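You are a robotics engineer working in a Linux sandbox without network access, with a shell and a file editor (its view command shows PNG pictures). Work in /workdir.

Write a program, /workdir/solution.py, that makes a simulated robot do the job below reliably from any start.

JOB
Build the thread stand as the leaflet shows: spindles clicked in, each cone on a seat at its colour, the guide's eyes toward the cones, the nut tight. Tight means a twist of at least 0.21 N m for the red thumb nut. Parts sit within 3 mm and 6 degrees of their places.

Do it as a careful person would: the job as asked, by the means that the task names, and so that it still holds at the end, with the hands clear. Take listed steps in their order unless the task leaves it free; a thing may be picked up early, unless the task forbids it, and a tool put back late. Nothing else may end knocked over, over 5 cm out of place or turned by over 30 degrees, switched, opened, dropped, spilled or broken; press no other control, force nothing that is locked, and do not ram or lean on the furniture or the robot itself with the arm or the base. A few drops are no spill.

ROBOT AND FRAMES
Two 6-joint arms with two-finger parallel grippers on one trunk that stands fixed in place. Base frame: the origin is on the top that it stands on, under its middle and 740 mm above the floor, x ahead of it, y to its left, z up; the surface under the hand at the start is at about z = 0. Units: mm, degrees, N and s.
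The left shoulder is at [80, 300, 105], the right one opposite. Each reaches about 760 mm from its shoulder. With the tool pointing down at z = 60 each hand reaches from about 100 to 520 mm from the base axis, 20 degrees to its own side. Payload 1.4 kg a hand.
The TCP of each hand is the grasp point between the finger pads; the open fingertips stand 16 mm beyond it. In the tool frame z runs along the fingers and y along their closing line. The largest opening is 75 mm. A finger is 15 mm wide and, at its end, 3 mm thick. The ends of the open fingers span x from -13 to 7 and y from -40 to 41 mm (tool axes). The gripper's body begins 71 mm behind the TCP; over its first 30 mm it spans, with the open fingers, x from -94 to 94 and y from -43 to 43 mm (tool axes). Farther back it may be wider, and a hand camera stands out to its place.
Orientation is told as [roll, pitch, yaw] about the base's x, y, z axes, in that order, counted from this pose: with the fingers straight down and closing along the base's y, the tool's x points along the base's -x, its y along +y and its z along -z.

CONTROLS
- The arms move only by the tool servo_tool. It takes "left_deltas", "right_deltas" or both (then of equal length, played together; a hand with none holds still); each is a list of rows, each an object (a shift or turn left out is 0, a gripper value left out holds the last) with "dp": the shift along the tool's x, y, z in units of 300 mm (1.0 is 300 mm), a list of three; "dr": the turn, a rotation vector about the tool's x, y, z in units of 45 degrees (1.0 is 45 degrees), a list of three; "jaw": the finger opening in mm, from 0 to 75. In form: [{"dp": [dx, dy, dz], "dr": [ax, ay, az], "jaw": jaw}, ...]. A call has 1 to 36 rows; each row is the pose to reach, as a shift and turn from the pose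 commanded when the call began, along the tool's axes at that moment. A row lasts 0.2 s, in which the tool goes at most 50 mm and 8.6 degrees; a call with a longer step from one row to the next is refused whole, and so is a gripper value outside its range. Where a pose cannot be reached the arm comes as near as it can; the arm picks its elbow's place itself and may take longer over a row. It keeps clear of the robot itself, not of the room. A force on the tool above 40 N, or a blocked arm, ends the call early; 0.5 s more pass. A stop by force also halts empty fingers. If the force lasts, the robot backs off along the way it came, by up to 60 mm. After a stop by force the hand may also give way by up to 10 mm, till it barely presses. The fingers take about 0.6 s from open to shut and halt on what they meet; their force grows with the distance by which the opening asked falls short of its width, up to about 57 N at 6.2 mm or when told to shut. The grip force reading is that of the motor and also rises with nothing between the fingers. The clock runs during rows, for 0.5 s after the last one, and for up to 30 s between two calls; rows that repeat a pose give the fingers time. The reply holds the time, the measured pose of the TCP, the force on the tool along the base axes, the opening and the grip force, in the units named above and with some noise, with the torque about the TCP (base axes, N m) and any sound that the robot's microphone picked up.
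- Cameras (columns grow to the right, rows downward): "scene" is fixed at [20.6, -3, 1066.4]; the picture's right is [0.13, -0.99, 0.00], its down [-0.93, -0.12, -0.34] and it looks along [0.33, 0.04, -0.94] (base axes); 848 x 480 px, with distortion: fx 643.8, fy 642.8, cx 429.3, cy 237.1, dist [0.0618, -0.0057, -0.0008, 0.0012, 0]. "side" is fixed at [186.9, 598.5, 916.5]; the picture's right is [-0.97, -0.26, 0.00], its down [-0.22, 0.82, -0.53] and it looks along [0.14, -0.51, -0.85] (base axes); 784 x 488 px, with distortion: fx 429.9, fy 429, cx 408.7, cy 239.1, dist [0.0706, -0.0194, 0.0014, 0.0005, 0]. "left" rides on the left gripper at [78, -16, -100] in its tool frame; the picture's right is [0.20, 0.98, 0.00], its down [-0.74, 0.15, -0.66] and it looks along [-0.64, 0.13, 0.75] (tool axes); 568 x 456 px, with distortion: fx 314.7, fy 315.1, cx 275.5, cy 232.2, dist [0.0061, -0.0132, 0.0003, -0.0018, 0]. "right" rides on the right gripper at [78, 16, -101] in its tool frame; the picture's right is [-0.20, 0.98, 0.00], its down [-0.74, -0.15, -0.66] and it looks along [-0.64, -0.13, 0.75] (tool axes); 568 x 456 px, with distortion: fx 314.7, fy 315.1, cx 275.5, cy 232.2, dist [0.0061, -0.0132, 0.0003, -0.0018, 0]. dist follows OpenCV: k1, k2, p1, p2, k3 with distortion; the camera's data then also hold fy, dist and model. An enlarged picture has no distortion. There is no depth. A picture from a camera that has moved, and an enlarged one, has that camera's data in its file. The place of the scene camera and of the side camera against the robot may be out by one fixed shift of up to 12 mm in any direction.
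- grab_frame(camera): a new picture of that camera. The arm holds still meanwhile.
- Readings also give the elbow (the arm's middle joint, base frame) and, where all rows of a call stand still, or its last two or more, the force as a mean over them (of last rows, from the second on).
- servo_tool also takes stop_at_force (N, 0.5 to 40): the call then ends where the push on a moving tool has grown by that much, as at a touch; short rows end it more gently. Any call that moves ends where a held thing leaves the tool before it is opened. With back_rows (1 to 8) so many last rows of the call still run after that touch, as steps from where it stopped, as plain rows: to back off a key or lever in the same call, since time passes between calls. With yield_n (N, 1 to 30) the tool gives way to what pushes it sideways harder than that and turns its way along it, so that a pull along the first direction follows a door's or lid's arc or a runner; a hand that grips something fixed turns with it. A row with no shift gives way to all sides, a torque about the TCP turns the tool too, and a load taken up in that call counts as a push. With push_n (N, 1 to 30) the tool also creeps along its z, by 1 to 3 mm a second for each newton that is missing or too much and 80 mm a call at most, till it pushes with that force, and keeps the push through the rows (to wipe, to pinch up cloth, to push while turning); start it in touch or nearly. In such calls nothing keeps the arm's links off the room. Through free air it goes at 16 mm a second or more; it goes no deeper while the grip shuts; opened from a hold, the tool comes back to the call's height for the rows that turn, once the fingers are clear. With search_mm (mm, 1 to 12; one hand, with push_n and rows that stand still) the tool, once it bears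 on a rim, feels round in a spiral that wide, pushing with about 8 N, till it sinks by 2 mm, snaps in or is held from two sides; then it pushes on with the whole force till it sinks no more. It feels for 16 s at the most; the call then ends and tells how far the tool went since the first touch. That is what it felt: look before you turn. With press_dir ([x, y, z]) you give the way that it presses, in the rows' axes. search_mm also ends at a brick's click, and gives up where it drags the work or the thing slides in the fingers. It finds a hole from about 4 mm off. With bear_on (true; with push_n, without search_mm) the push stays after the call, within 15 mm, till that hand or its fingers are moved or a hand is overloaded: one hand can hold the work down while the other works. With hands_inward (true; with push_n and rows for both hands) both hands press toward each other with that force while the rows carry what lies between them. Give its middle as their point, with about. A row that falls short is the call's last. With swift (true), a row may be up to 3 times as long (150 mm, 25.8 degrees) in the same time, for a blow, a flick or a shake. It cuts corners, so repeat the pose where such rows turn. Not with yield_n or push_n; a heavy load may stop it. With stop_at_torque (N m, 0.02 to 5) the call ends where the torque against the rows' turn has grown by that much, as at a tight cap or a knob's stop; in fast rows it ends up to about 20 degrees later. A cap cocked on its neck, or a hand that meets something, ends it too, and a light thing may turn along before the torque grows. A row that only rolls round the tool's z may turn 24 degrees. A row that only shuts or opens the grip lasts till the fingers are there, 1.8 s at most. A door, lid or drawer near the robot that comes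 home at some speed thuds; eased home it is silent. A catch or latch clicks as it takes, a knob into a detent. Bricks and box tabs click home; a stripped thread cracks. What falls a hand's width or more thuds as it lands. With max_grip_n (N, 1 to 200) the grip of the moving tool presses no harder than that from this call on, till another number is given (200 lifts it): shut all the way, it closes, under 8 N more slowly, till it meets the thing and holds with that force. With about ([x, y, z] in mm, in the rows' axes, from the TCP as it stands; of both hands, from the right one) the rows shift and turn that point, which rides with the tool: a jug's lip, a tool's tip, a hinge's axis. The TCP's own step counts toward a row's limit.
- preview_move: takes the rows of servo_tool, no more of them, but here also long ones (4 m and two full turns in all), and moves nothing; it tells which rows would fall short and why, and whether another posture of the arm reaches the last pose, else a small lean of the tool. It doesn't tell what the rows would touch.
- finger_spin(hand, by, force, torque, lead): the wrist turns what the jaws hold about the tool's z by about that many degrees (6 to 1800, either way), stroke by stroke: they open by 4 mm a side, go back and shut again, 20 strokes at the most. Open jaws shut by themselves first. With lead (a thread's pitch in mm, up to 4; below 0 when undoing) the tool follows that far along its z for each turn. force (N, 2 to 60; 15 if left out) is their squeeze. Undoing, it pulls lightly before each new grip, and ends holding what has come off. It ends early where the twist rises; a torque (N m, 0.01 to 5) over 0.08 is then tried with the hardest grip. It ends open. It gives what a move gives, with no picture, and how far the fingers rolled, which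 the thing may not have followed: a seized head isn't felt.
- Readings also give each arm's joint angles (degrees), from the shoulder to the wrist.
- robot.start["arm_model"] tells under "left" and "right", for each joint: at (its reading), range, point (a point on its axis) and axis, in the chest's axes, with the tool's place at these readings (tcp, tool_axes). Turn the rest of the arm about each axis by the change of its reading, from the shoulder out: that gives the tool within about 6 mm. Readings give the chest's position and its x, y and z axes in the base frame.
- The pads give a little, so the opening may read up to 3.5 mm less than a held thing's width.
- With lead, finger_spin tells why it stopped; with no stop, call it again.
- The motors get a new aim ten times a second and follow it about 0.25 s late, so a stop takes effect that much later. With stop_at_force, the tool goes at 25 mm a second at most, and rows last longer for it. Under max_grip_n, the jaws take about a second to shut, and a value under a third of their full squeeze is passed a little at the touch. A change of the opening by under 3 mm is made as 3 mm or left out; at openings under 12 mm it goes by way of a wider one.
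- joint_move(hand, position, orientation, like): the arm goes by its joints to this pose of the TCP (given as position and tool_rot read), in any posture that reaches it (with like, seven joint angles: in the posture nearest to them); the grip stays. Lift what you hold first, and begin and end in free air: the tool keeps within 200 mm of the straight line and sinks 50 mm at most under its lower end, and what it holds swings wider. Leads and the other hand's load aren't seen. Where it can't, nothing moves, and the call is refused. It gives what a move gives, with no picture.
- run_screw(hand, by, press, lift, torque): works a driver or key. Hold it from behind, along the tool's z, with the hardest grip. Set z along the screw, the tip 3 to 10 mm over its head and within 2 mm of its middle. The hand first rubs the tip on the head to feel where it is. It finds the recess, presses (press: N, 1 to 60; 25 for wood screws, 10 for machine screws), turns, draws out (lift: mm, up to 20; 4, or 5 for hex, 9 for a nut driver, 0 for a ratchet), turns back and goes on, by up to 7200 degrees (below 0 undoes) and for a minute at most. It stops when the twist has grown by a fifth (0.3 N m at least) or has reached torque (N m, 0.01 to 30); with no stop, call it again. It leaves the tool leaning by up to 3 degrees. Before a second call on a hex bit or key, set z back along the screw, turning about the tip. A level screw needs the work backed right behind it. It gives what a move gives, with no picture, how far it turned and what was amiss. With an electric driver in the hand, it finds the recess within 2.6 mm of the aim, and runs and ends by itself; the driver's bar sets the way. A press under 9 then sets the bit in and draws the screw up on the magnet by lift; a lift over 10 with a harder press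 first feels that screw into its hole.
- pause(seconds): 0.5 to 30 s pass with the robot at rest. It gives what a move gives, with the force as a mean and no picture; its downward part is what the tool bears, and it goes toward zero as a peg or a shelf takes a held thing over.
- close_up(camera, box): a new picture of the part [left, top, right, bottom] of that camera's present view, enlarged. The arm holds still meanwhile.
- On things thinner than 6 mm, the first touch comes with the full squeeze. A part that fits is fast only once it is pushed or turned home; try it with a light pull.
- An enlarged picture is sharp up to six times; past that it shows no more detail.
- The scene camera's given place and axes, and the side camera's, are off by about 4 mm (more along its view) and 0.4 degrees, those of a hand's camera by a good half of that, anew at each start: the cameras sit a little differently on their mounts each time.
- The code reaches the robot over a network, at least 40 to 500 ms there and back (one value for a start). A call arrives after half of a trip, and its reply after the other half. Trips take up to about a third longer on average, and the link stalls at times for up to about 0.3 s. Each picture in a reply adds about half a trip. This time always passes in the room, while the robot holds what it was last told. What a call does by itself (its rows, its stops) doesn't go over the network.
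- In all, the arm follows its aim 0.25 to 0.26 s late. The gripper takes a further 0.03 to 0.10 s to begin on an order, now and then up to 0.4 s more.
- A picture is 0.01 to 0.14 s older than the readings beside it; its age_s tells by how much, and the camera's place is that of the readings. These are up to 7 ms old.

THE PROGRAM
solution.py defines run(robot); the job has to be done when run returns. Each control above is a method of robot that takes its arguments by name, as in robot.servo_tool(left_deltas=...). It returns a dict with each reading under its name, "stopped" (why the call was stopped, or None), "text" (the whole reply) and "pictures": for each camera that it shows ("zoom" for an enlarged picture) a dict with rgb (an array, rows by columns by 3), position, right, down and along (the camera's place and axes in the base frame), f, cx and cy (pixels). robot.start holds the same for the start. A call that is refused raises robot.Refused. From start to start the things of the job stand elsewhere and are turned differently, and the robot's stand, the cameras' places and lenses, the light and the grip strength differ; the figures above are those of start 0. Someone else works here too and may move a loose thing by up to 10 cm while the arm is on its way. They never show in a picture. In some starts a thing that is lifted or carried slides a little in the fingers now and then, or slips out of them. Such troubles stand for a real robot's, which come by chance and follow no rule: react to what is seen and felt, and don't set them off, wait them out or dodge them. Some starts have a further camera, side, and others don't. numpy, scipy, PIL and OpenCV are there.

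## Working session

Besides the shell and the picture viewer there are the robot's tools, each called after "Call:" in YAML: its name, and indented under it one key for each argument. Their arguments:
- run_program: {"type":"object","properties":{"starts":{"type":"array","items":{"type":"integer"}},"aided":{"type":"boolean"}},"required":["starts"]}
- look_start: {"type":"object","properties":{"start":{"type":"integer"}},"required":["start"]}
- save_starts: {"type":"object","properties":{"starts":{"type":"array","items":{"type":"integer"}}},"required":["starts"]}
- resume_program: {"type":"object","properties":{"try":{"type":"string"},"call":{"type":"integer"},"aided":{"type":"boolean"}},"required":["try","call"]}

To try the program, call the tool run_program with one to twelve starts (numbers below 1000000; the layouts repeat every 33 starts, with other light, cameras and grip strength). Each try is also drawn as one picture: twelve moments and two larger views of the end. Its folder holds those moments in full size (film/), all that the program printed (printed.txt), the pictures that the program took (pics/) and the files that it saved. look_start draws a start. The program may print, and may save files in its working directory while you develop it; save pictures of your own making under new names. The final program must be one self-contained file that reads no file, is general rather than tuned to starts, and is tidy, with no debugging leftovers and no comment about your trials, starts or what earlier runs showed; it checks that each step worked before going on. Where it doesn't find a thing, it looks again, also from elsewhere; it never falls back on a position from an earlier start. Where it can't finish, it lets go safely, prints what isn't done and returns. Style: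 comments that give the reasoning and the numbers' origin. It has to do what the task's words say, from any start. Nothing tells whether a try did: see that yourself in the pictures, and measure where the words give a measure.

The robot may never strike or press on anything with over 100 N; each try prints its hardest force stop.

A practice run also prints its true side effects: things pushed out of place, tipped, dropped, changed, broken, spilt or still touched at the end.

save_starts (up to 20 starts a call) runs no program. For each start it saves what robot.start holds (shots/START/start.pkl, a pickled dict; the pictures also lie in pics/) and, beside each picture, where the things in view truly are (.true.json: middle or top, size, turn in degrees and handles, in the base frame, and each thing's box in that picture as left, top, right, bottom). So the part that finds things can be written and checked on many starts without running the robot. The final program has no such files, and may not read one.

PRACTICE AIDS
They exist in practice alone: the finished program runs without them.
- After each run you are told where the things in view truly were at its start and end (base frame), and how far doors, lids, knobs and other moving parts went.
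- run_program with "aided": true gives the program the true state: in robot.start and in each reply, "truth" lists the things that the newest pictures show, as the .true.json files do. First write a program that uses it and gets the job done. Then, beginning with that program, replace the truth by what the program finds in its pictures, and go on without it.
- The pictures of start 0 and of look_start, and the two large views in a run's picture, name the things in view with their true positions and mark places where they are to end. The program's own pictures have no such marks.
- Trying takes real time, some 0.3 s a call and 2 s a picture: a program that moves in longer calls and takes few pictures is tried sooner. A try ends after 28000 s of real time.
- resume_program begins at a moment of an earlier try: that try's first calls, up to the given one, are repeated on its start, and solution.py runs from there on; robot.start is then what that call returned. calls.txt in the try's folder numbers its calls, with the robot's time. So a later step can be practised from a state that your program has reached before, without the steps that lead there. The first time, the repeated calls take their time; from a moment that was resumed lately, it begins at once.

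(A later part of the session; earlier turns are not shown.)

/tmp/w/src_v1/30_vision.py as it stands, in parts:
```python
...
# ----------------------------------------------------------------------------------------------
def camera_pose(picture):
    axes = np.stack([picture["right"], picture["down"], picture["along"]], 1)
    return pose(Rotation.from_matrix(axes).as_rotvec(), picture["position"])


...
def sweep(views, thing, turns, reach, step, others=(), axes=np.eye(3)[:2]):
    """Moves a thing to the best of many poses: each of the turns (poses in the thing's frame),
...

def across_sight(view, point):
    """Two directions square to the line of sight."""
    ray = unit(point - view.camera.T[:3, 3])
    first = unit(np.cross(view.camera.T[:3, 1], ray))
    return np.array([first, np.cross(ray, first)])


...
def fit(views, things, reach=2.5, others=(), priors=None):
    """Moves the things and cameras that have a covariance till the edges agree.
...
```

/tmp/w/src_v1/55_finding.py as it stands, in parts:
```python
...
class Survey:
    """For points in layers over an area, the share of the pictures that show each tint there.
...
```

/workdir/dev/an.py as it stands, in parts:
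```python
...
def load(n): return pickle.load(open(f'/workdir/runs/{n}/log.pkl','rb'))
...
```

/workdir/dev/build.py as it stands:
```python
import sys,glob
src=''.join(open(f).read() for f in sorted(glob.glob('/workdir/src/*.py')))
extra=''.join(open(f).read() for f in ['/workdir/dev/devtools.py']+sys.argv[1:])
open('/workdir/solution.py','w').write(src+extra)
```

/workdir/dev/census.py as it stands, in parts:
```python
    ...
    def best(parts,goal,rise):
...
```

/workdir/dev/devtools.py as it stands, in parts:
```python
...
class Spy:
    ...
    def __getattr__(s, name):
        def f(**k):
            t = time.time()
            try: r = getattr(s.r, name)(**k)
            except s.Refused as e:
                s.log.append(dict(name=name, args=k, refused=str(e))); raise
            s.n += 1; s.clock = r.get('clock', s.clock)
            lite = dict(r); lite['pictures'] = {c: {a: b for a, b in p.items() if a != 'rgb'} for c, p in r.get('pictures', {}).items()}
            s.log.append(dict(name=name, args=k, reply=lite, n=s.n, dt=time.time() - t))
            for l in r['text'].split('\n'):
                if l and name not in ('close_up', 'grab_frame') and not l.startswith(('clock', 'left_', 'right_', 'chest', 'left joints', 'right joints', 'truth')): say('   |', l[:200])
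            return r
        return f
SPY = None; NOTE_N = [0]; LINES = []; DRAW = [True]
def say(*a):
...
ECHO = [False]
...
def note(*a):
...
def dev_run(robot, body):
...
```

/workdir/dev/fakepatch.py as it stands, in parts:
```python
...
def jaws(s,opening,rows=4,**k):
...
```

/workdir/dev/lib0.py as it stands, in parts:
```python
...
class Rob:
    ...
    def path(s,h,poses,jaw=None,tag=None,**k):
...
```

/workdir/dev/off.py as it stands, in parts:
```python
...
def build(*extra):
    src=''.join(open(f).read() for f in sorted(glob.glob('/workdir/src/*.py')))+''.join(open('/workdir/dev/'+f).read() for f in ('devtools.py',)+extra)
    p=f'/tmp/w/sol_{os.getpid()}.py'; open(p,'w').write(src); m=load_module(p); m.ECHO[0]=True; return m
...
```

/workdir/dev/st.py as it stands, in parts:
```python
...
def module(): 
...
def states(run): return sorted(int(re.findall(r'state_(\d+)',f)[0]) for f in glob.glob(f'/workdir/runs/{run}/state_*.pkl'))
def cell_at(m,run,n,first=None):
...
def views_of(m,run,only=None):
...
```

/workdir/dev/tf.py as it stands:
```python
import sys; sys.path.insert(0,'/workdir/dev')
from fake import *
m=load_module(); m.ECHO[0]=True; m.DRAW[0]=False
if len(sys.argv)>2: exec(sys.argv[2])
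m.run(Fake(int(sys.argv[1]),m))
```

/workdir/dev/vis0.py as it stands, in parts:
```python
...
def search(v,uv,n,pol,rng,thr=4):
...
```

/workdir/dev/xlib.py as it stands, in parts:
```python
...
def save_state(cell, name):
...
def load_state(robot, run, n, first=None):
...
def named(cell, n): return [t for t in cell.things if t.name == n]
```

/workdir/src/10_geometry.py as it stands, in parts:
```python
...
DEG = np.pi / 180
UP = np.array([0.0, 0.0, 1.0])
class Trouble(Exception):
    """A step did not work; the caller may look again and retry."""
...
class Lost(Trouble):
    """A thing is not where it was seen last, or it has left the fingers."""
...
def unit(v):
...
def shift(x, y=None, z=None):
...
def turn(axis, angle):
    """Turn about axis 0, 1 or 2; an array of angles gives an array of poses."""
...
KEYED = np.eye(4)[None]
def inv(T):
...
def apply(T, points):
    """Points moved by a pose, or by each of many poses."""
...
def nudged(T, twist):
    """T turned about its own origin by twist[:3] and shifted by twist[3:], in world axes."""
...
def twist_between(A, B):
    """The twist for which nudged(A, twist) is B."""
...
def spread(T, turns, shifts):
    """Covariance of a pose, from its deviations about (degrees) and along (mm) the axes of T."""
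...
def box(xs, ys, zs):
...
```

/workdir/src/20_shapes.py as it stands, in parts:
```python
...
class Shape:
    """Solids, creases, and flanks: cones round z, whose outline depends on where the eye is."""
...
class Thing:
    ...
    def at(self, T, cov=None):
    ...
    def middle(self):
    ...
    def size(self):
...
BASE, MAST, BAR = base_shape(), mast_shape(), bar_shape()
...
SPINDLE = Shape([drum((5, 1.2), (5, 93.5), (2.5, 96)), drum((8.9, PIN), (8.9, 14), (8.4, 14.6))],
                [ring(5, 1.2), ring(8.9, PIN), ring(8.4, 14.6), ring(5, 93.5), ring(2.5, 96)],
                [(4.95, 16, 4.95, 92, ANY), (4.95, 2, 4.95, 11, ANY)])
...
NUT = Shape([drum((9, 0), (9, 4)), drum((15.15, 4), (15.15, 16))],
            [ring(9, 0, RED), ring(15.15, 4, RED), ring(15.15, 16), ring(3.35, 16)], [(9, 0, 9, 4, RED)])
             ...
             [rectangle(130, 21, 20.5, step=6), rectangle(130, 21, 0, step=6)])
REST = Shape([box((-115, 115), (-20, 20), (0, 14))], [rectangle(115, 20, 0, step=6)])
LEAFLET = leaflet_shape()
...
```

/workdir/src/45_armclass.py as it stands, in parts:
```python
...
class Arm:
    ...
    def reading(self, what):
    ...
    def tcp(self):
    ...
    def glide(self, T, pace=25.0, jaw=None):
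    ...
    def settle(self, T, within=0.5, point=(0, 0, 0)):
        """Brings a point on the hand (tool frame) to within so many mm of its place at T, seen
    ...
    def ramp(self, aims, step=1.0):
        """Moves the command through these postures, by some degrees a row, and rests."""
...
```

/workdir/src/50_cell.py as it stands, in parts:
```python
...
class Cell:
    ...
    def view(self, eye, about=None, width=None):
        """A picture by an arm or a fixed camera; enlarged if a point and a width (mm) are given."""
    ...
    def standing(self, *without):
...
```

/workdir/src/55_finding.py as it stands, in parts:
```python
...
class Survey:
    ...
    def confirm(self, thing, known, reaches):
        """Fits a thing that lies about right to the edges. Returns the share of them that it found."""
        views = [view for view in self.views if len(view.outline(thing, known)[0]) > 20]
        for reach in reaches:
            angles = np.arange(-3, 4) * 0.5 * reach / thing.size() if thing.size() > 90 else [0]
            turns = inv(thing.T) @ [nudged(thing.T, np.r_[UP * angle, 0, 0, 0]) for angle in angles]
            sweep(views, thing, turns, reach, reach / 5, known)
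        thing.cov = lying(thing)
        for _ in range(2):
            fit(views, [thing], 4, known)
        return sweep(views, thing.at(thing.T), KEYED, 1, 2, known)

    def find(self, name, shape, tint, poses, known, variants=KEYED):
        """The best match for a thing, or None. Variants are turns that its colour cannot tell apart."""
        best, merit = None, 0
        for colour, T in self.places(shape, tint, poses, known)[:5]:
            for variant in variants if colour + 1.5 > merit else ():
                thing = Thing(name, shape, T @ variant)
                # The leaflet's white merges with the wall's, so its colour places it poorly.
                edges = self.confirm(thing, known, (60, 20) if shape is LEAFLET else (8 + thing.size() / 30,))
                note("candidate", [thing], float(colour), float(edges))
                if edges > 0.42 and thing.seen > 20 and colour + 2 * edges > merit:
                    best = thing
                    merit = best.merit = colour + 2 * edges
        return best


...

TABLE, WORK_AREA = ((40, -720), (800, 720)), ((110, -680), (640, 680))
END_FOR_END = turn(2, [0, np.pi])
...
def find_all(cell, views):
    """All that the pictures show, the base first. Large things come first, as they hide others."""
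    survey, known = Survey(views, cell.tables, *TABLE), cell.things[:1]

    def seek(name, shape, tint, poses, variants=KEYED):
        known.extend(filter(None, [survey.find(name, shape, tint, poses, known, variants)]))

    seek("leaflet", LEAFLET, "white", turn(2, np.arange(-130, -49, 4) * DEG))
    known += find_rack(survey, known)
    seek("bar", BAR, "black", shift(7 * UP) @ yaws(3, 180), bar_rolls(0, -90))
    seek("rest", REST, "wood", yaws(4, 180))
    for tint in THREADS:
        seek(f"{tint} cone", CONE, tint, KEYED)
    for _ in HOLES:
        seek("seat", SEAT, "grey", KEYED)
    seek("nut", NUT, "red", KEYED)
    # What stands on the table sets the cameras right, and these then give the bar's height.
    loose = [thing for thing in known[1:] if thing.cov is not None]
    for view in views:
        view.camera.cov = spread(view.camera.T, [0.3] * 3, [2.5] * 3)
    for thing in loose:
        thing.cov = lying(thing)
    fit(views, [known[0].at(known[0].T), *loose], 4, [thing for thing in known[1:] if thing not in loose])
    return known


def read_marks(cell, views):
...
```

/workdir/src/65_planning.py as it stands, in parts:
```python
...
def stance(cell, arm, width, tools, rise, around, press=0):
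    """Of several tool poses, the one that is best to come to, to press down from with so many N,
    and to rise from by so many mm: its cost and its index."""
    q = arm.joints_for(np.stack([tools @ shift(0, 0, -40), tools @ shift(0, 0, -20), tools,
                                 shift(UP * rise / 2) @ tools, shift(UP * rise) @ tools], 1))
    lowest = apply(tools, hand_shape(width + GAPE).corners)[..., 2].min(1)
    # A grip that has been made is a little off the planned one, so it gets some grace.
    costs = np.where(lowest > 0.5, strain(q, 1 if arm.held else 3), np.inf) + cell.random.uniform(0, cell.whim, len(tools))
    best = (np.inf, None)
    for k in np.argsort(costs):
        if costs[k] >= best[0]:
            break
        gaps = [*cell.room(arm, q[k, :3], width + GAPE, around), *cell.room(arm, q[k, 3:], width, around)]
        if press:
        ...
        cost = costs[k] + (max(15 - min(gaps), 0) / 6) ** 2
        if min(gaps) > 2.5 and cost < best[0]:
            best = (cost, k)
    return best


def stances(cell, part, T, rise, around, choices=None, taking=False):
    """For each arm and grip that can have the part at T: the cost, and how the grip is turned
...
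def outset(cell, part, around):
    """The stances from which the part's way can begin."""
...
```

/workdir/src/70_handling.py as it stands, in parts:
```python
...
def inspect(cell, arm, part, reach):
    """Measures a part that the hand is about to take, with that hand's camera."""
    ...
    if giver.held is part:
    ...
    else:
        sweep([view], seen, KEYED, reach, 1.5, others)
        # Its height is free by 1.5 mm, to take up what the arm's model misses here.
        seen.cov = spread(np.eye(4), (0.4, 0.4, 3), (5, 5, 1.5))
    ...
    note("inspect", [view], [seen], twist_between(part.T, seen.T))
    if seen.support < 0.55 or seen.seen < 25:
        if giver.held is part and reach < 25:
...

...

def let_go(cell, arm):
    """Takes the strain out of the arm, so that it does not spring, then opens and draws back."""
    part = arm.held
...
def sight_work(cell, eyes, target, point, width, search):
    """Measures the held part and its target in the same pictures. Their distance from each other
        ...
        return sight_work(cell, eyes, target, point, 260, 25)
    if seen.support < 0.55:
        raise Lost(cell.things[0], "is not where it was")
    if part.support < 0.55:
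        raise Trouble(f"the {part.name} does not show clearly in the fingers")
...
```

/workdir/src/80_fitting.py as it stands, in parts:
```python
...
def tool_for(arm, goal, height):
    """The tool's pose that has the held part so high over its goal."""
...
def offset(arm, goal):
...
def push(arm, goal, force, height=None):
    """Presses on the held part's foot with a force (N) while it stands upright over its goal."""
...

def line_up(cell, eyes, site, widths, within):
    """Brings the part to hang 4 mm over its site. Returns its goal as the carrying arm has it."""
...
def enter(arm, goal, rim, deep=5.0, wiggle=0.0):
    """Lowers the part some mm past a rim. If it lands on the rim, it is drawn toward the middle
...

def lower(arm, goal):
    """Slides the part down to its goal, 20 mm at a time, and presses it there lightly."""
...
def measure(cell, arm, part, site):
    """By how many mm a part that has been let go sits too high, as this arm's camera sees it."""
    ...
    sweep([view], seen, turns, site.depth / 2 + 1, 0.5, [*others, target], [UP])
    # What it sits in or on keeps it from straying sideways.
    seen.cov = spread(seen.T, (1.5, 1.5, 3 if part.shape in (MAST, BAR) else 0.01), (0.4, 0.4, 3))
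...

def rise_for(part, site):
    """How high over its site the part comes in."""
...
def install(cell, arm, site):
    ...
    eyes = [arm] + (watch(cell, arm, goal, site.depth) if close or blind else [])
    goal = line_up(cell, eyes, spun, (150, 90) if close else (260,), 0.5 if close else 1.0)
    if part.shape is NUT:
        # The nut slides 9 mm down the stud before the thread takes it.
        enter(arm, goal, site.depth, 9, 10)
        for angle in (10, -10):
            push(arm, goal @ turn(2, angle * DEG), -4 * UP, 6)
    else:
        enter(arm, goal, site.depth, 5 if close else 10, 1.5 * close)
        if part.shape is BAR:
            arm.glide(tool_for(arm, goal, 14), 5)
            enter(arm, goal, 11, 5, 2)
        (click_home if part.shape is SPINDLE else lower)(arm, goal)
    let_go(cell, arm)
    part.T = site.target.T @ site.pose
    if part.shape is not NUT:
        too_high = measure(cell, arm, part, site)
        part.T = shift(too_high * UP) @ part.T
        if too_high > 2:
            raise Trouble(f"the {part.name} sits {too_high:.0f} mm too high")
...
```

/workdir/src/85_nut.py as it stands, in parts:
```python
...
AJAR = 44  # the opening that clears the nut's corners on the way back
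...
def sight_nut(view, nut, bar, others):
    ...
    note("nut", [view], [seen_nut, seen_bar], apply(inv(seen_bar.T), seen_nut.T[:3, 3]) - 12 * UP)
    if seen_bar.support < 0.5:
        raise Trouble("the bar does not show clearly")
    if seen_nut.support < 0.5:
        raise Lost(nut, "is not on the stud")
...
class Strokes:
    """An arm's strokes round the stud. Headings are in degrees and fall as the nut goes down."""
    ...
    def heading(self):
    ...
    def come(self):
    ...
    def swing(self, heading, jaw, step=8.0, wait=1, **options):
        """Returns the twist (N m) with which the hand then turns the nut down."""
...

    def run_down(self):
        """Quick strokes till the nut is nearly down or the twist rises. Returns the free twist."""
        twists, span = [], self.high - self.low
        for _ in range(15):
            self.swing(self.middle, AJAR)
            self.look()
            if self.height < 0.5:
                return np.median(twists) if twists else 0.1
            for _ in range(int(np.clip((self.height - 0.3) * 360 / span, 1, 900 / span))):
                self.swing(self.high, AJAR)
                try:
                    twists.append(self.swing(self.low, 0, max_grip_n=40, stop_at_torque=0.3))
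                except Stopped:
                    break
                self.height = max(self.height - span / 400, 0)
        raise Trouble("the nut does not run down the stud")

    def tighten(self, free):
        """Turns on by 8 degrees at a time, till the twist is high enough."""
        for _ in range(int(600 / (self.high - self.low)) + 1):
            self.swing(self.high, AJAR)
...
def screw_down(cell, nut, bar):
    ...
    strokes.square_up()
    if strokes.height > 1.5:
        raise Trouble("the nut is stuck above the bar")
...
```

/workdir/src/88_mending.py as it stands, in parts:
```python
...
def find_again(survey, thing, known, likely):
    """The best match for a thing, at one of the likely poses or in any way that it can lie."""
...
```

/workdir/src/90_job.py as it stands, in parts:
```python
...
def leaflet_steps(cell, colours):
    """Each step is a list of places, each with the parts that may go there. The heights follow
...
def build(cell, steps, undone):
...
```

```bash
cd /workdir
f(){ grep -v -E '^\s|^<run_path|^$' $1; }; f runs/029_start43/notes.txt | sed -n '/^\[534\]/,/^\[594\]/p' | cut -c1-290; cat > /tmp/w/a.py <<'E'
import sys,time; sys.path.insert(0,'/workdir/dev')
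from st import *
m=module()
c=cell_at(m,'029_start49',580); bar,=m.named(c,'bar'); mast,=m.named(c,'mast'); rest,=m.named(c,'rest')
goal=mast.T@m.shift(0,0,165)
for label,around in (('all',c.standing(bar)),('norest',c.standing(bar,rest))):
    s=m.outset(c,bar,around); e=m.stances(c,bar,goal,43,around)
    print(label,len(s),len(e),sorted(round(v[0],1) for v in s.values())[:5],sorted(round(v[0],1) for v in e.values())[:5])
E
python3 /tmp/w/a.py
```

```text
[534] measure <mast [236.3 142.    6.1] lean 0.2 yaw 4.0 sup 0.87/132> <base [239.3 102.1   0. ] lean 0.0 yaw 4.1 sup 1.00/19> rot[ 0.22  0.04 -0.11] mm[-0.19  0.01 -0.45] ov_070.jpg
[534] STATE mast clock 1165
[534] PLAN relay bar 13.86 13.20 ['left'] [ 240. -120.]
[534] PLAN bar 13.86 [('left', 20, 15), ('right', 12, 90)]
[538] inspect <bar [491.2 432.1  12.8] lean 3.4 yaw 97.4 sup 0.97/182> rot[ 0.11 -0.16 -0.01] mm[ 0.31 -0.65 -0.05] ov_071.jpg
[540] inspect <bar [491.7 432.5  14.2] lean 3.6 yaw 97.4 sup 0.91/165> rot[ 0.15  0.01 -0.09] mm[0.43 0.38 1.41] ov_072.jpg
[543] at grip rot[-0.13  0.18 -0.01] mm[-0.08 -0.54 -1.01]
[544] shut 19.80 58.5 rot[-0.21  0.21  0.02] mm[-0.06 -0.65 -0.86]
[545] lifted 19.50 [-0.2 -1.5 -2.4]
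[550] inspect <bar [412.1  92.8 352.7] lean 71.9 yaw -75.6 sup 0.57/123> rot[0.18 0.01 0.65] mm[ 4.48 -2.34 -3.17] ov_073.jpg
[552] inspect <bar [412.2  93.5 351.9] lean 72.1 yaw -76.5 sup 0.61/116> rot[ 0.24 -0.43  0.39] mm[-0.11  0.76 -1.07] ov_074.jpg
[553] at grip rot[-0.24  0.03  0.21] mm[-0.18 -0.41 -1.6 ]
[554] shut 11.40 58.4 rot[-0.24 -0.07  0.34] mm[-0.48 -0.22 -1.29]
[564] work <bar [239.3 141.4 203.3] lean 1.6 yaw 3.3 sup 0.81/225> <mast [236.3 141.6   6.2] lean 0.2 yaw 3.8 sup 0.92/114> rot[ 0.28 -0.25 -0.37] mm[0.9  0.4  0.33] rot[ 0.18  0.02 -0.33] mm[ 0.08 -0.54  0.13] ov_075.jpg
[570] lined up rot[-0.81  0.68  0.09] mm[-0.46 -0.26 -4.4 ]
[572] work <bar [236.2 141.7 198.5] lean 1.1 yaw 4.0 sup 0.83/138> <mast [236.3 141.9   6.2] lean 0.2 yaw 4.0 sup 0.93/68> rot[-0.02  0.18  0.12] mm[ 0.3   0.84 -0.32] rot[ 0.2   0.12 -0.21] mm[ 0.05 -0.25  0.13] ov_076.jpg
[577] lined up rot[-0.23  0.16  0.05] mm[-0.29 -0.44 -2.05]
[578] enter [  0.12  -1.25 -11.91] [0.4 0.5 0.7]
[580] enter [0.3  0.48 0.14] [-0.1 -0.8  2.5]
[581] enter [-2.19 -0.07 -0.03] [-1.2 -1.5  0.8]
[582] enter [3.59 0.05 0.02] [2.4 1.7 0.7]
[583] enter [-6.22 -1.27 -0.39] [-2.  -2.2  3.1]
[584] enter [ 8.38 -1.21 -0.4 ] [2.  2.3 1.4]
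[585] enter [-10.9    0.45  -0.33] [-0.3 -0.8  3.8]
[586] enter [11.33 -1.93 -0.86] [0.1 1.2 3.3]
[587] enter [-10.59   0.25 -10.29] [ 3.1 -1.5  2.8]
[588] down rot[ 0.31 -0.45  0.85] mm[-2.47 -0.45 -0.55] [0.1 0.7 3.8]
[592] measure <bar [237.6 141.2 170.9] lean 1.4 yaw 8.9 sup 0.75/75> <mast [237.3 141.5   5.8] lean 0.1 yaw 4.0 sup 0.97/30> rot[-1.37  0.42  4.99] mm[ 0.   -0.06  0.03] ov_077.jpg
[594] STATE bar clock 1311
all 0 34 [] [np.float64(1.2), np.float64(1.3), np.float64(1.4), np.float64(2.2), np.float64(2.2)]
norest 44 34 [np.float64(0.7), np.float64(0.8), np.float64(1.2), np.float64(1.4), np.float64(1.5)] [np.float64(1.2), np.float64(1.3), np.float64(1.4), np.float64(2.2), np.float64(2.2)]
```

```bash
cd /workdir; grep -h -o "heard.*" runs/029_start4*/notes.txt | sort | uniq -c; python3 - <<'E'
import re
def sub(f,a,b):
    p='/workdir/src/'+f; s=open(p).read(); assert s.count(a)==1,(f,a,s.count(a)); open(p,'w').write(s.replace(a,b))
sub('20_shapes.py','REST = Shape([box((-115, 115), (-20, 20), (0, 14))]','REST = Shape([box((-115, 115), (-20, 20), (0, 8))]')
sub('30_vision.py','''def across_sight(view, point):''','''def home_in(views, thing, reach, others):
    """Sweeps a thing that lies on the table by up to reach mm, and a long one through as much
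    of a turn at its ends. The bar's long edges fit anywhere along it, so that way is tried farther."""
    angles = np.arange(-3, 4) * 0.5 * reach / thing.size() if thing.size() > 90 else [0]
    sweep(views, thing, inv(thing.T) @ [nudged(thing.T, np.r_[UP * angle, 0, 0, 0]) for angle in angles],
          reach, max(reach / 6, 1), others)
    if thing.shape is BAR:
        sweep(views, thing, KEYED, 8 * reach, 2, others, [unit(thing.T[:3, 0] * (1, 1, 0))])


def across_sight(view, point):''')
sub('55_finding.py','''            angles = np.arange(-3, 4) * 0.5 * reach / thing.size() if thing.size() > 90 else [0]
            turns = inv(thing.T) @ [nudged(thing.T, np.r_[UP * angle, 0, 0, 0]) for angle in angles]
            sweep(views, thing, turns, reach, reach / 5, known)
''','''            home_in(views, thing, reach, known)
''')
sub('70_handling.py','''        sweep([view], seen, KEYED, reach, 1.5, others)
''','''        home_in([view], seen, reach, others)
''')
E
cat src/10_geometry.py | sed -n 1,160p | grep -n -E "^def |^class |^[A-Z_, ]+ =" ; grep -n -A14 "^class Trouble" src/10_geometry.py; grep -n -A8 "^def spread" src/10_geometry.py
```

```text
     20 heard: snap
16:DEG = np.pi / 180
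17:UP = np.array([0.0, 0.0, 1.0])
20:class Trouble(Exception):
24:class Stopped(Trouble):
28:class Lost(Trouble):
36:def unit(v):
41:def shift(x, y=None, z=None):
42:    T = np.eye(4)
47:def turn(axis, angle):
50:    T = np.zeros(angle.shape + (4, 4))
59:def pose(rotvec, place=(0, 0, 0)):
60:    T = shift(place)
65:def level(x, y, z=0.0, yaw=0.0):
69:ROUND = turn(2, np.arange(24) * 15 * DEG)
70:SQUARE = turn(2, np.arange(4) * np.pi / 2)
71:KEYED = np.eye(4)[None]
74:def inv(T):
78:def apply(T, points):
84:def nudged(T, twist):
89:def twist_between(A, B):
91:    R = B[..., :3, :3] @ np.swapaxes(A[..., :3, :3], -1, -2)
95:def yaw_of(T):
99:def lean_of(T):
103:def wrap(angle):
107:def swing(a, b):
113:def spread(T, turns, shifts):
115:    R = np.kron(np.eye(2), T[:3, :3])
119:class Solid:
153:def box(xs, ys, zs):
157:def drum(*rings):
20:class Trouble(Exception):
21-    """A step did not work; the caller may look again and retry."""
22-
23-
24-class Stopped(Trouble):
25-    """A move ended early."""
26-
27-
28-class Lost(Trouble):
29-    """A thing is not where it was seen last, or it has left the fingers."""
30-
31-    def __init__(self, thing, what):
32-        super().__init__(f"the {thing.name} {what}")
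33-        self.thing = thing
34-
113:def spread(T, turns, shifts):
114-    """Covariance of a pose, from its deviations about (degrees) and along (mm) the axes of T."""
115-    R = np.kron(np.eye(2), T[:3, :3])
116-    return R @ np.diag(np.r_[np.multiply(turns, DEG), shifts] ** 2) @ R.T
117-
118-
119-class Solid:
120-    """A convex solid: it hides edges from a camera and keeps the hands away."""
121-
```

```bash
cd /workdir; cat > /tmp/w/a.py <<'E'
import sys,time; sys.path.insert(0,'/workdir/dev')
from st import *
m=module()
run='029_start40'; c=cell_at(m,run,541); bar,=m.named(c,'bar'); V=views_of(m,run,range(549,572))
here,span=bar.middle()[:2],130+bar.size()/2; t=time.time()
print(m.find_again(m.Survey(list(V.values()),c.tables,here-span,here+span),bar,c.standing(bar),[]).T[:3,3],time.time()-t)
run='029_start41'; c=cell_at(m,run,542); bar,=m.named(c,'bar'); V=views_of(m,run,[545]); m.DRAW[0]=True
import os; os.chdir('/tmp/w')
c.view=lambda *a:V[545]
m.inspect(c,c.arms[0],bar,12)
E
python3 /tmp/w/a.py
```

```text
[0] candidate <bar [478.2 -62.8  12.1] lean 4.1 yaw 89.5 sup 0.72/1848> 0.58 0.67
[0] candidate <bar [481.4 -66.8   8.2] lean 1.6 yaw -92.6 sup 0.35/918> 0.58 0.43
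[0] candidate <bar [498.5 -52.3  12.3] lean 88.9 yaw 90.4 sup 0.24/500> 0.58 0.37
[0] candidate <bar [486.3 -66.   15.7] lean 90.5 yaw -92.6 sup 0.31/529> 0.58 0.42
[478.18 -62.85  12.09] 6.833978176116943
[0] inspect <bar [394.1 328.2  -0.5] lean 0.7 yaw -178.4 sup 0.55/166> rot[ 0.06 -0.53 -0.06] mm[0.51 1.67 0.58] ov_001.jpgTraceback (most recent call last):
  File "/tmp/w/a.py", line 10, in <module>
    m.inspect(c,c.arms[0],bar,12)
    ~~~~~~~~~^^^^^^^^^^^^^^^^^^^^
  File "/tmp/w/sol_10180.py", line 1793, in inspect
    raise Lost(part, "is not where it was")
sol.Lost: the bar is not where it was
```

```bash
cd /workdir; python3 dev/montage.py dev/m1.png 1 2 /tmp/w/ov_001.jpg
```

```text
(no output)
```

View /workdir/dev/m1.png

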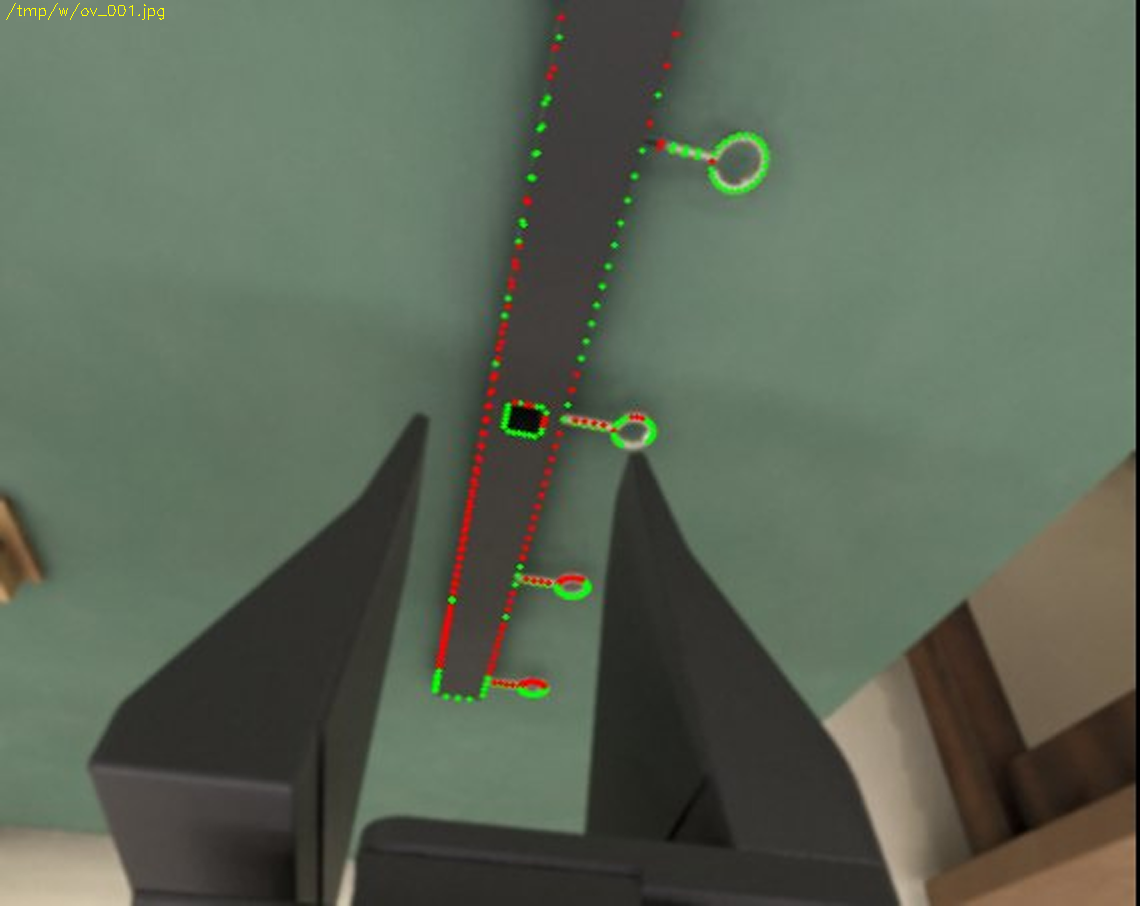

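```bash
cd /workdir; python3 - <<'E'
import re,glob,collections,numpy as np
D=collections.defaultdict(list)
for f in glob.glob('/workdir/runs/02[3-9]*/notes.txt'):
    for l in open(f):
        m=re.match(r'\[\d+\] (inspect|work|measure|nut) ',l)
        if m:
            for k,(n,s,c) in enumerate(re.findall(r'<([a-z ]+?) \[.*?sup ([\d.]+)/(\d+)',l)): D[m[1],k,n.split()[-1]].append((float(s),int(c)))
for k in sorted(D): v=sorted(D[k]); print(k,len(v),v[:5],'min seen',min(c for s,c in v))
E
```

```text
('inspect', 0, 'bar') 8 [(0.26, 63), (0.54, 162), (0.57, 123), (0.61, 116), (0.86, 140)] min seen 63
('inspect', 0, 'cone') 56 [(0.84, 137), (0.92, 218), (0.93, 220), (0.93, 221), (0.94, 218)] min seen 137
('inspect', 0, 'mast') 10 [(0.71, 127), (0.77, 144), (0.79, 149), (0.8, 149), (0.8, 151)] min seen 127
('inspect', 0, 'nut') 4 [(0.94, 74), (0.95, 75), (0.95, 75), (0.96, 81)] min seen 74
('inspect', 0, 'seat') 63 [(0.07, 10), (0.81, 116), (0.82, 116), (0.83, 118), (0.83, 121)] min seen 10
('inspect', 0, 'spindle') 67 [(0.81, 61), (0.83, 106), (0.83, 106), (0.83, 107), (0.83, 109)] min seen 33
('measure', 0, 'bar') 2 [(0.75, 75), (0.97, 167)] min seen 75
('measure', 0, 'cone') 26 [(0.32, 77), (0.75, 178), (0.78, 186), (0.8, 190), (0.8, 191)] min seen 77
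('measure', 0, 'mast') 5 [(0.74, 126), (0.82, 145), (0.87, 132), (0.91, 156), (0.92, 141)] min seen 126
('measure', 0, 'nut') 5 [(0.75, 66), (0.76, 67), (0.76, 67), (0.78, 68), (0.9, 79)] min seen 66
('measure', 0, 'seat') 30 [(0.72, 86), (0.72, 89), (0.76, 93), (0.78, 95), (0.79, 97)] min seen 86
('measure', 0, 'spindle') 34 [(0.82, 99), (0.85, 108), (0.87, 112), (0.88, 113), (0.88, 113)] min seen 99
('measure', 1, 'base') 95 [(0.8, 242), (0.84, 37), (0.84, 319), (0.85, 301), (0.87, 198)] min seen 19
('measure', 1, 'mast') 7 [(0.48, 15), (0.52, 15), (0.57, 17), (0.66, 19), (0.69, 20)] min seen 15
('nut', 0, 'nut') 90 [(0.84, 74), (0.84, 81), (0.85, 78), (0.85, 82), (0.85, 82)] min seen 74
('nut', 1, 'bar') 90 [(0.77, 94), (0.8, 109), (0.82, 101), (0.82, 103), (0.82, 121)] min seen 89
('work', 0, 'bar') 4 [(0.81, 225), (0.83, 138), (0.86, 178), (0.88, 229)] min seen 138
('work', 0, 'cone') 27 [(0.82, 172), (0.82, 182), (0.83, 185), (0.83, 188), (0.85, 191)] min seen 111
('work', 0, 'mast') 10 [(0.82, 94), (0.82, 111), (0.86, 102), (0.93, 128), (0.95, 94)] min seen 36
('work', 0, 'nut') 4 [(0.71, 92), (0.73, 90), (0.84, 88), (0.85, 91)] min seen 88
('work', 0, 'seat') 30 [(0.84, 105), (0.85, 101), (0.88, 99), (0.89, 107), (0.91, 105)] min seen 99
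('work', 0, 'spindle') 82 [(0.82, 60), (0.82, 138), (0.82, 140), (0.82, 147), (0.83, 143)] min seen 60
('work', 1, 'base') 149 [(0.0, 0), (0.79, 34), (0.84, 100), (0.86, 137), (0.86, 242)] min seen 0
('work', 1, 'mast') 8 [(0.88, 107), (0.88, 112), (0.9, 45), (0.9, 152), (0.92, 114)] min seen 45
```

```bash
cd /workdir; cat > dev/ed.py <<'E'
def sub(f,a,b):
    p='/workdir/src/'+f; s=open(p).read(); assert s.count(a)==1,(f,a,s.count(a)); open(p,'w').write(s.replace(a,b))
def between(f,a,b,new):
    p='/workdir/src/'+f; s=open(p).read(); assert s.count(a)==1,(f,a,s.count(a)); i=s.index(a); j=s.index(b,i) if b else len(s); open(p,'w').write(s[:i]+new+s[j:])
E
python3 - <<'E'
import sys; sys.path.insert(0,'/workdir/dev')
from ed import *
sub('30_vision.py','''def camera_pose(picture):''','''MATCH = 0.42  # the least share of an outline on edges; chance gives up to a third, a sharp picture 0.9


def camera_pose(picture):''')
sub('55_finding.py','edges > 0.42','edges > MATCH')
sub('70_handling.py','if seen.support < 0.55 or seen.seen < 25:','if seen.support < MATCH or seen.seen < 25:')
sub('70_handling.py','''    if seen.support < 0.55:
        raise Lost(cell.things[0], "is not where it was")
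    if part.support < 0.55:''','''    if seen.support < MATCH:
        raise Lost(cell.things[0], "is not where it was")
    if part.support < MATCH:''')
sub('55_finding.py','''            fit(views, [thing], 4, known)
''','''            fit(views, [thing], 4, known)
        lay_on_table(thing)
''')
sub('55_finding.py','''    fit(views, [known[0].at(known[0].T), *loose], 4, [thing for thing in known[1:] if thing not in loose])
''','''    fit(views, [known[0].at(known[0].T), *loose], 4, [thing for thing in known[1:] if thing not in loose])
    for thing in loose:
        lay_on_table(thing)
''')
sub('55_finding.py','''TABLE, WORK_AREA =''','''def lay_on_table(thing):
    thing.T = shift(-UP * min(apply(thing.T, thing.shape.corners)[:, 2].min(), 0)) @ thing.T


TABLE, WORK_AREA =''')
between('80_fitting.py','def line_up(','def lower(','''def line_up(cell, eyes, site, rim, widths, within):
    """Brings the part to hang 4 mm over a rim, looking once for each width of picture. Returns its
    goal as the carrying arm has it."""
    arm = eyes[0]
    for look, width in enumerate(widths):
        mouth = apply(site.target.T @ site.pose, UP * rim)
        seen = sight_work(cell, eyes, site.target, (mouth + arm.held.middle()) / 2 if look == 0 else mouth + 12 * UP,
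                          width, 10 if look == 0 else 3)
        goal = seen.T @ site.pose
        T = tool_for(arm, goal, rim + 4)
        if look == 0:
            arm.glide(T, 10)
        arm.settle(T, within, arm.in_hand[:3, 3])
        note("lined up", twist_between(T @ arm.in_hand, arm.held.T))
    return goal


def enter(arm, goal, rim, deep, wiggle, pushes):
    """Lowers the part some mm past a rim, and tells whether it went in. If it lands on the rim, it
    is pushed lightly, turning some degrees to and fro, and more and more toward the middle."""
    arm.glide(tool_for(arm, goal, rim - deep), 3)
    for step in range(pushes + 1):
        off = offset(arm, goal)
        note("enter", off - UP * rim, arm.reading("contact_force"))
        # The wrist is so soft that a part skids far once it slides.
        if off[2] < rim - deep / 2 or step == pushes or np.linalg.norm(off[:2]) > 9:
            return off[2] < rim - deep / 2
        push(arm, goal @ turn(2, wiggle * DEG * (-1) ** step),
             -(2.5 + 0.5 * step) * (UP + 0.1 * step * unit(off * (1, 1, 0))), off[2] - 1)


def thread_in(cell, eyes, site, rim, deep, wiggle=0.0, widths=(150, 90), within=0.5):
    """Takes the part past a rim; where it misses, it is lifted and lined up anew. Returns its goal."""
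    for pushes in (3, 3, 6, 8):
        goal = line_up(cell, eyes, site, rim, widths, within)
        if enter(eyes[0], goal, rim, deep, wiggle, pushes):
            return goal
        eyes[0].glide(shift(11 * UP) @ eyes[0].tcp(), 6)
    raise Trouble(f"the {eyes[0].held.name} does not go in")


''')
between('80_fitting.py','''    # What it sits in or on keeps it''','def rise_for(','''    # What it sits in or on lets it stray sideways by a mm or two only.
    seen.cov, upright = spread(seen.T, (1.5, 1.5, 3 if part.shape in (MAST, BAR) else 0.01), (1, 1, 3)), seen.T
    sweep([view], seen, KEYED, 3, 0.5, [*others, target])
    fit([view], [seen], 2, [*others, target], {seen: upright})
    note("measure", [view], [seen, target], twist_between(goal, seen.T))
    if seen.support < MATCH:
        raise Lost(cell.things[0] if target.support < MATCH and target.seen else part, "is not in its place")
    return seen.T[2, 3] - goal[2, 3]


''')
between('80_fitting.py','''    goal = line_up(cell, eyes, spun,''','''    let_go(cell, arm)
    part.T = site.target.T''','''    if part.shape is NUT:
        # The nut slides 9 mm down the stud before the thread takes it.
        goal = thread_in(cell, eyes, spun, site.depth, 9, 10)
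        for angle in (10, -10):
            push(arm, goal @ turn(2, angle * DEG), -4 * UP, 6)
    elif close:
        goal = thread_in(cell, eyes, spun, site.depth, 5, 1.5)
        if part.shape is BAR:
            # Past the stud comes the square tenon, and meanwhile the mast may have tipped in its play.
            arm.glide(tool_for(arm, goal, 19), 5)
            goal = thread_in(cell, eyes, spun, 12, 6, 2, (110, 90))
        (click_home if part.shape is SPINDLE else lower)(arm, goal)
    else:
        lower(arm, thread_in(cell, eyes, spun, site.depth, 10, 0, (260,), 1))
''')
sub('80_fitting.py','if too_high > 2:','if too_high > 3:')
sub('85_nut.py','''    if seen_bar.support < 0.5:''','''    if seen_bar.support < MATCH:''')
sub('85_nut.py','''    if seen_nut.support < 0.5:''','''    if seen_nut.support < MATCH:''')
between('85_nut.py','    def run_down(self):','    def tighten(','''    def run_down(self):
        """Quick strokes till the twist rises with the nut down on the bar, which the pictures tell
        to about a mm. Returns the twist of the free nut."""
        twists, span, stopped = [], self.high - self.low, False
        for _ in range(15):
            self.swing(self.middle, AJAR)
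            self.look()
            if self.height < (1.6 if stopped else 0.1):
                return np.median(twists) if twists else 0.1
            for _ in range(int(np.clip(self.height * 360 / span, 1, 900 / span))):
                self.swing(self.high, AJAR)
                try:
                    twists.append(self.swing(self.low, 0, max_grip_n=40, stop_at_torque=0.3))
                    self.height, stopped = max(self.height - span / 400, 0), False
                except Stopped:
                    stopped = True
                    break
        raise Trouble("the nut does not run down the stud")

''')
sub('85_nut.py','if strokes.height > 1.5:','if strokes.height > 1.8:')
sub('65_planning.py','if min(gaps) > 2.5 and cost < best[0]:','if min(gaps) > 2.5 - cell.whim and cost < best[0]:')
E
cat > /tmp/w/a.py <<'E'
import sys,time; sys.path.insert(0,'/workdir/dev')
from st import *
m=module()
for run in ('029_start40','029_start41','029_start43','029_start49','025_start1'):
    L=open(f'/workdir/runs/{run}/notes.txt').read().split('\n'); S=states(run)
    ms=[(int(re.match(r'\[(\d+)',l)[1]),l) for l in L if re.match(r'\[\d+\] measure',l)]
    V=views_of(m,run,[n for n,_ in ms]); out=[]
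    for n,l in ms:
        k=min(s for s in S if s>=n); c=cell_at(m,run,k); p=np.array(re.search(r'<[a-z ]+ \[(.*?)\]',l)[1].split(),float); nm=re.search(r'<([a-z ]+) \[',l)[1]
        part=min(m.named(c,nm),key=lambda t:np.linalg.norm(t.T[:3,3]-p))
        if nm=='nut' or not part.site: continue
        c.view=lambda *a:V[n]; m.ECHO[0]=False; site,part.site=part.site,None
        h=m.measure(c,c.arms[0],part,site); out.append(f'{nm[:4]} {h:.1f} {re.search(r"sup ([0-9.]+)",m.LINES[-1])[1]}')
    print(run,' | '.join(out))
E
python3 /tmp/w/a.py
```

```text
029_start40 spin 0.2 0.94 | spin 0.0 0.93 | spin 0.6 0.90 | spin 0.0 0.92 | spin -0.3 0.94 | seat -0.0 0.85 | seat -0.1 0.91 | seat -0.2 0.86 | seat -0.0 0.86 | seat -0.4 0.88 | blac -0.6 0.97 | purp -0.5 0.97 | yell -0.2 0.96 | pink -0.1 0.88 | teal -0.0 0.93 | mast -0.6 0.91
029_start41 spin 0.4 0.88 | spin 0.2 0.88 | spin 0.4 0.91 | spin -0.0 0.88 | spin -0.3 0.86 | seat -0.4 0.80 | seat -0.4 0.86 | seat -0.4 0.88 | seat -0.4 0.88 | seat -0.4 0.83 | teal -0.4 0.93 | pink -0.1 0.94 | yell -0.3 0.94 | purp -0.9 0.90 | blac -1.3 0.94 | mast -0.6 0.75
029_start43 spin 0.2 0.91 | spin 0.4 0.90 | spin -0.2 0.91 | spin -0.3 0.98 | spin 0.2 0.95 | seat -0.4 0.84 | seat -0.4 0.78 | seat -0.5 0.80 | seat -0.1 0.90 | seat -0.2 0.86 | blac -0.5 0.95 | purp -0.3 0.94 | yell 0.1 0.97 | pink 0.0 0.94 | teal 0.2 0.97 | mast -0.4 0.86 | bar -0.0 0.73
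029_start49 spin 0.2 0.89 | spin 0.5 0.94 | spin 0.4 0.91 | spin -0.2 0.88 | spin 0.5 0.89 | seat -0.4 0.86 | seat -0.3 0.89 | seat -0.3 0.82 | seat -0.4 0.72 | seat -0.6 0.85 | pink -0.4 0.86 | yell -0.7 0.94 | purp 0.1 0.94 | blac 0.0 0.95 | teal 0.3 0.95 | teal 0.3 0.92 | mast 0.0 0.79Traceback (most recent call last):
  File "/tmp/w/a.py", line 9, in <module>
    k=min(s for s in S if s>=n); c=cell_at(m,run,k); p=np.array(re.search(r'<[a-z ]+ \[(.*?)\]',l)[1].split(),float); nm=re.search(r'<([a-z ]+) \[',l)[1]
ValueError: min() iterable argument is empty
```

```bash
cd /workdir; python3 - <<'E'
p='/workdir/dev/devtools.py'; s=open(p).read()
s=s.replace("""            return r
        return f
SPY""","""            if r.get('truth') and r.get('pictures'): say('   truth', *[f"{t['name'].split()[-1]} {np.round(t['centre'], 1)} yaw {t.get('yaw', 0):.1f};" for t in r['truth'] if t['name'].split()[-1] in WATCHED])
            return r
        return f
WATCHED = ('nut', 'bar', 'mast', 'base')
SPY""")
open(p,'w').write(s)
E
cat > dev/x14.py <<'E'
def body(robot):
    cell = load_state(robot, '029_start43', 534); undone = ['bar', 'nut']
    global draw_back
    keep = []; _S = Strokes.tighten
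    def tighten(s, free):
        keep.append(s); say('free', free); _S(s, free); say('TIGHT'); cell.view(s.arm, s.goal[:3, 3], 150)
    Strokes.tighten = tighten
    try: build(cell, leaflet_steps(cell, cell.colours), undone)
    finally: save_state(cell, 'end')
    s = keep[-1]; s.come(); s.look(); s.arm.jaws(0, 6, max_grip_n=60); h = s.heading()
    for d in (3, 6, 8, 10, 12, 14, 16, 12, 8, 4, 0, -4, -8, -12):
        s.swing(h + d, 0, 2, 0); cell.view(s.arm, s.goal[:3, 3], 150)
    s.arm.ramp([s.arm.q]); s.arm.jaws(AJAR); s.look()
def run(robot): dev_run(robot, body)
E
python3 dev/build.py dev/xlib.py dev/x14.py; python3 -c "import solution"; cat dev/dry.sh; python3 -c "
import json,glob;print(json.load(open(glob.glob('/workdir/shots/1/pics/*right.true.json')[0]))['things'][0])"
```

```text
#!/bin/bash
# dry.sh xN.py [start]
cd /workdir; python3 dev/build.py dev/xlib.py dev/$1; cd /tmp/w
python3 /workdir/dev/tf.py ${2:-0} "exec(open('/workdir/dev/fakepatch.py').read())" > dry.txt 2>&1
grep -E "^\[[0-9]+\] PLAN|^calls" dry.txt | cut -c1-160; grep -A30 -m1 Traceback dry.txt | grep -vE '^\s+(\^|~)' | head -14 | cut -c1-200
{'name': 'thread stand base', 'centre': [233.0, 10.0, 20.0], 'size': [364.0, 120.0, 40.0], 'yaw': -59.0, 'tilt': 0, 'foot_top_z': [0.0, 40.0], 'box': [536, -4, 571, 28]}
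```

Call:
resume_program:
  try: "029_start43"
  call: 534
  aided: true

```text
start 43: the program ran to its end; ended at 1629 s after 198 calls; force stops 0; side effects: none; picture: runs/030_start43/film.png
truly, at the start (base frame, mm): thread stand base middle [246.0, 100.0, 20.0], turned 4.0 degrees; grey cone seat middle [305.0, -143.0, 17.0], turned 67.0 degrees; teal thread cone middle [186.0, 454.0, 50.0], turned 7.0 degrees; grey cone seat middle [269.0, -240.0, 17.0], turned 160.0 degrees; pink thread cone middle [347.0, 243.0, 50.0], turned 61.0 degrees; grey cone seat middle [141.0, -366.0, 17.0], turned -11.0 degrees; yellow thread cone middle [243.0, 290.0, 50.0], turned 10.0 degrees; grey cone seat middle [392.0, -87.0, 17.0], turned -96.0 degrees; purple thread cone middle [370.0, 366.0, 50.0], turned 148.0 degrees; grey cone seat middle [409.0, -236.0, 17.0], turned 118.0 degrees; black thread cone middle [308.0, 483.0, 50.0], turned 82.0 degrees; square mast middle [485.0, -315.0, 104.0], turned -90.0 degrees; thread guide bar middle [511.0, 431.0, 19.0], turned 97.0 degrees; steel spindle middle [485.0, -105.0, 57.0], turned 90.0 degrees; steel spindle middle [485.0, -147.0, 57.0], turned 90.0 degrees; steel spindle middle [485.0, -189.0, 57.0], turned 90.0 degrees
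truly, at the end (base frame, mm): thread stand base middle [246.0, 100.0, 20.0], turned 4.0 degrees; grey cone seat middle [247.0, 78.0, 38.0], turned 81.0 degrees; teal thread cone middle [103.0, 70.0, 75.0], turned -149.0 degrees; grey cone seat middle [175.0, 74.0, 38.0], turned -149.0 degrees; pink thread cone middle [174.0, 75.0, 75.0], turned 7.0 degrees; grey cone seat middle [104.0, 69.0, 38.0], turned 116.0 degrees; yellow thread cone middle [245.0, 78.0, 75.0], turned -63.0 degrees; grey cone seat middle [390.0, 89.0, 38.0], turned -96.0 degrees; purple thread cone middle [318.0, 84.0, 75.0], turned 110.0 degrees; grey cone seat middle [319.0, 83.0, 38.0], turned 152.0 degrees; black thread cone middle [389.0, 89.0, 75.0], turned 9.0 degrees; square mast middle [243.0, 140.0, 103.0], turned 0.0 degrees; thread guide bar middle [242.0, 127.0, 177.0], turned -3.0 degrees; steel spindle middle [391.0, 88.0, 55.0], turned 81.0 degrees; steel spindle middle [319.0, 83.0, 55.0], turned 79.0 degrees; steel spindle middle [247.0, 78.0, 55.0], turned 109.0 degrees
Trouble with the nut: the nut is not where it was
calls 732 clock 1629 real 1027 cpu 24
```

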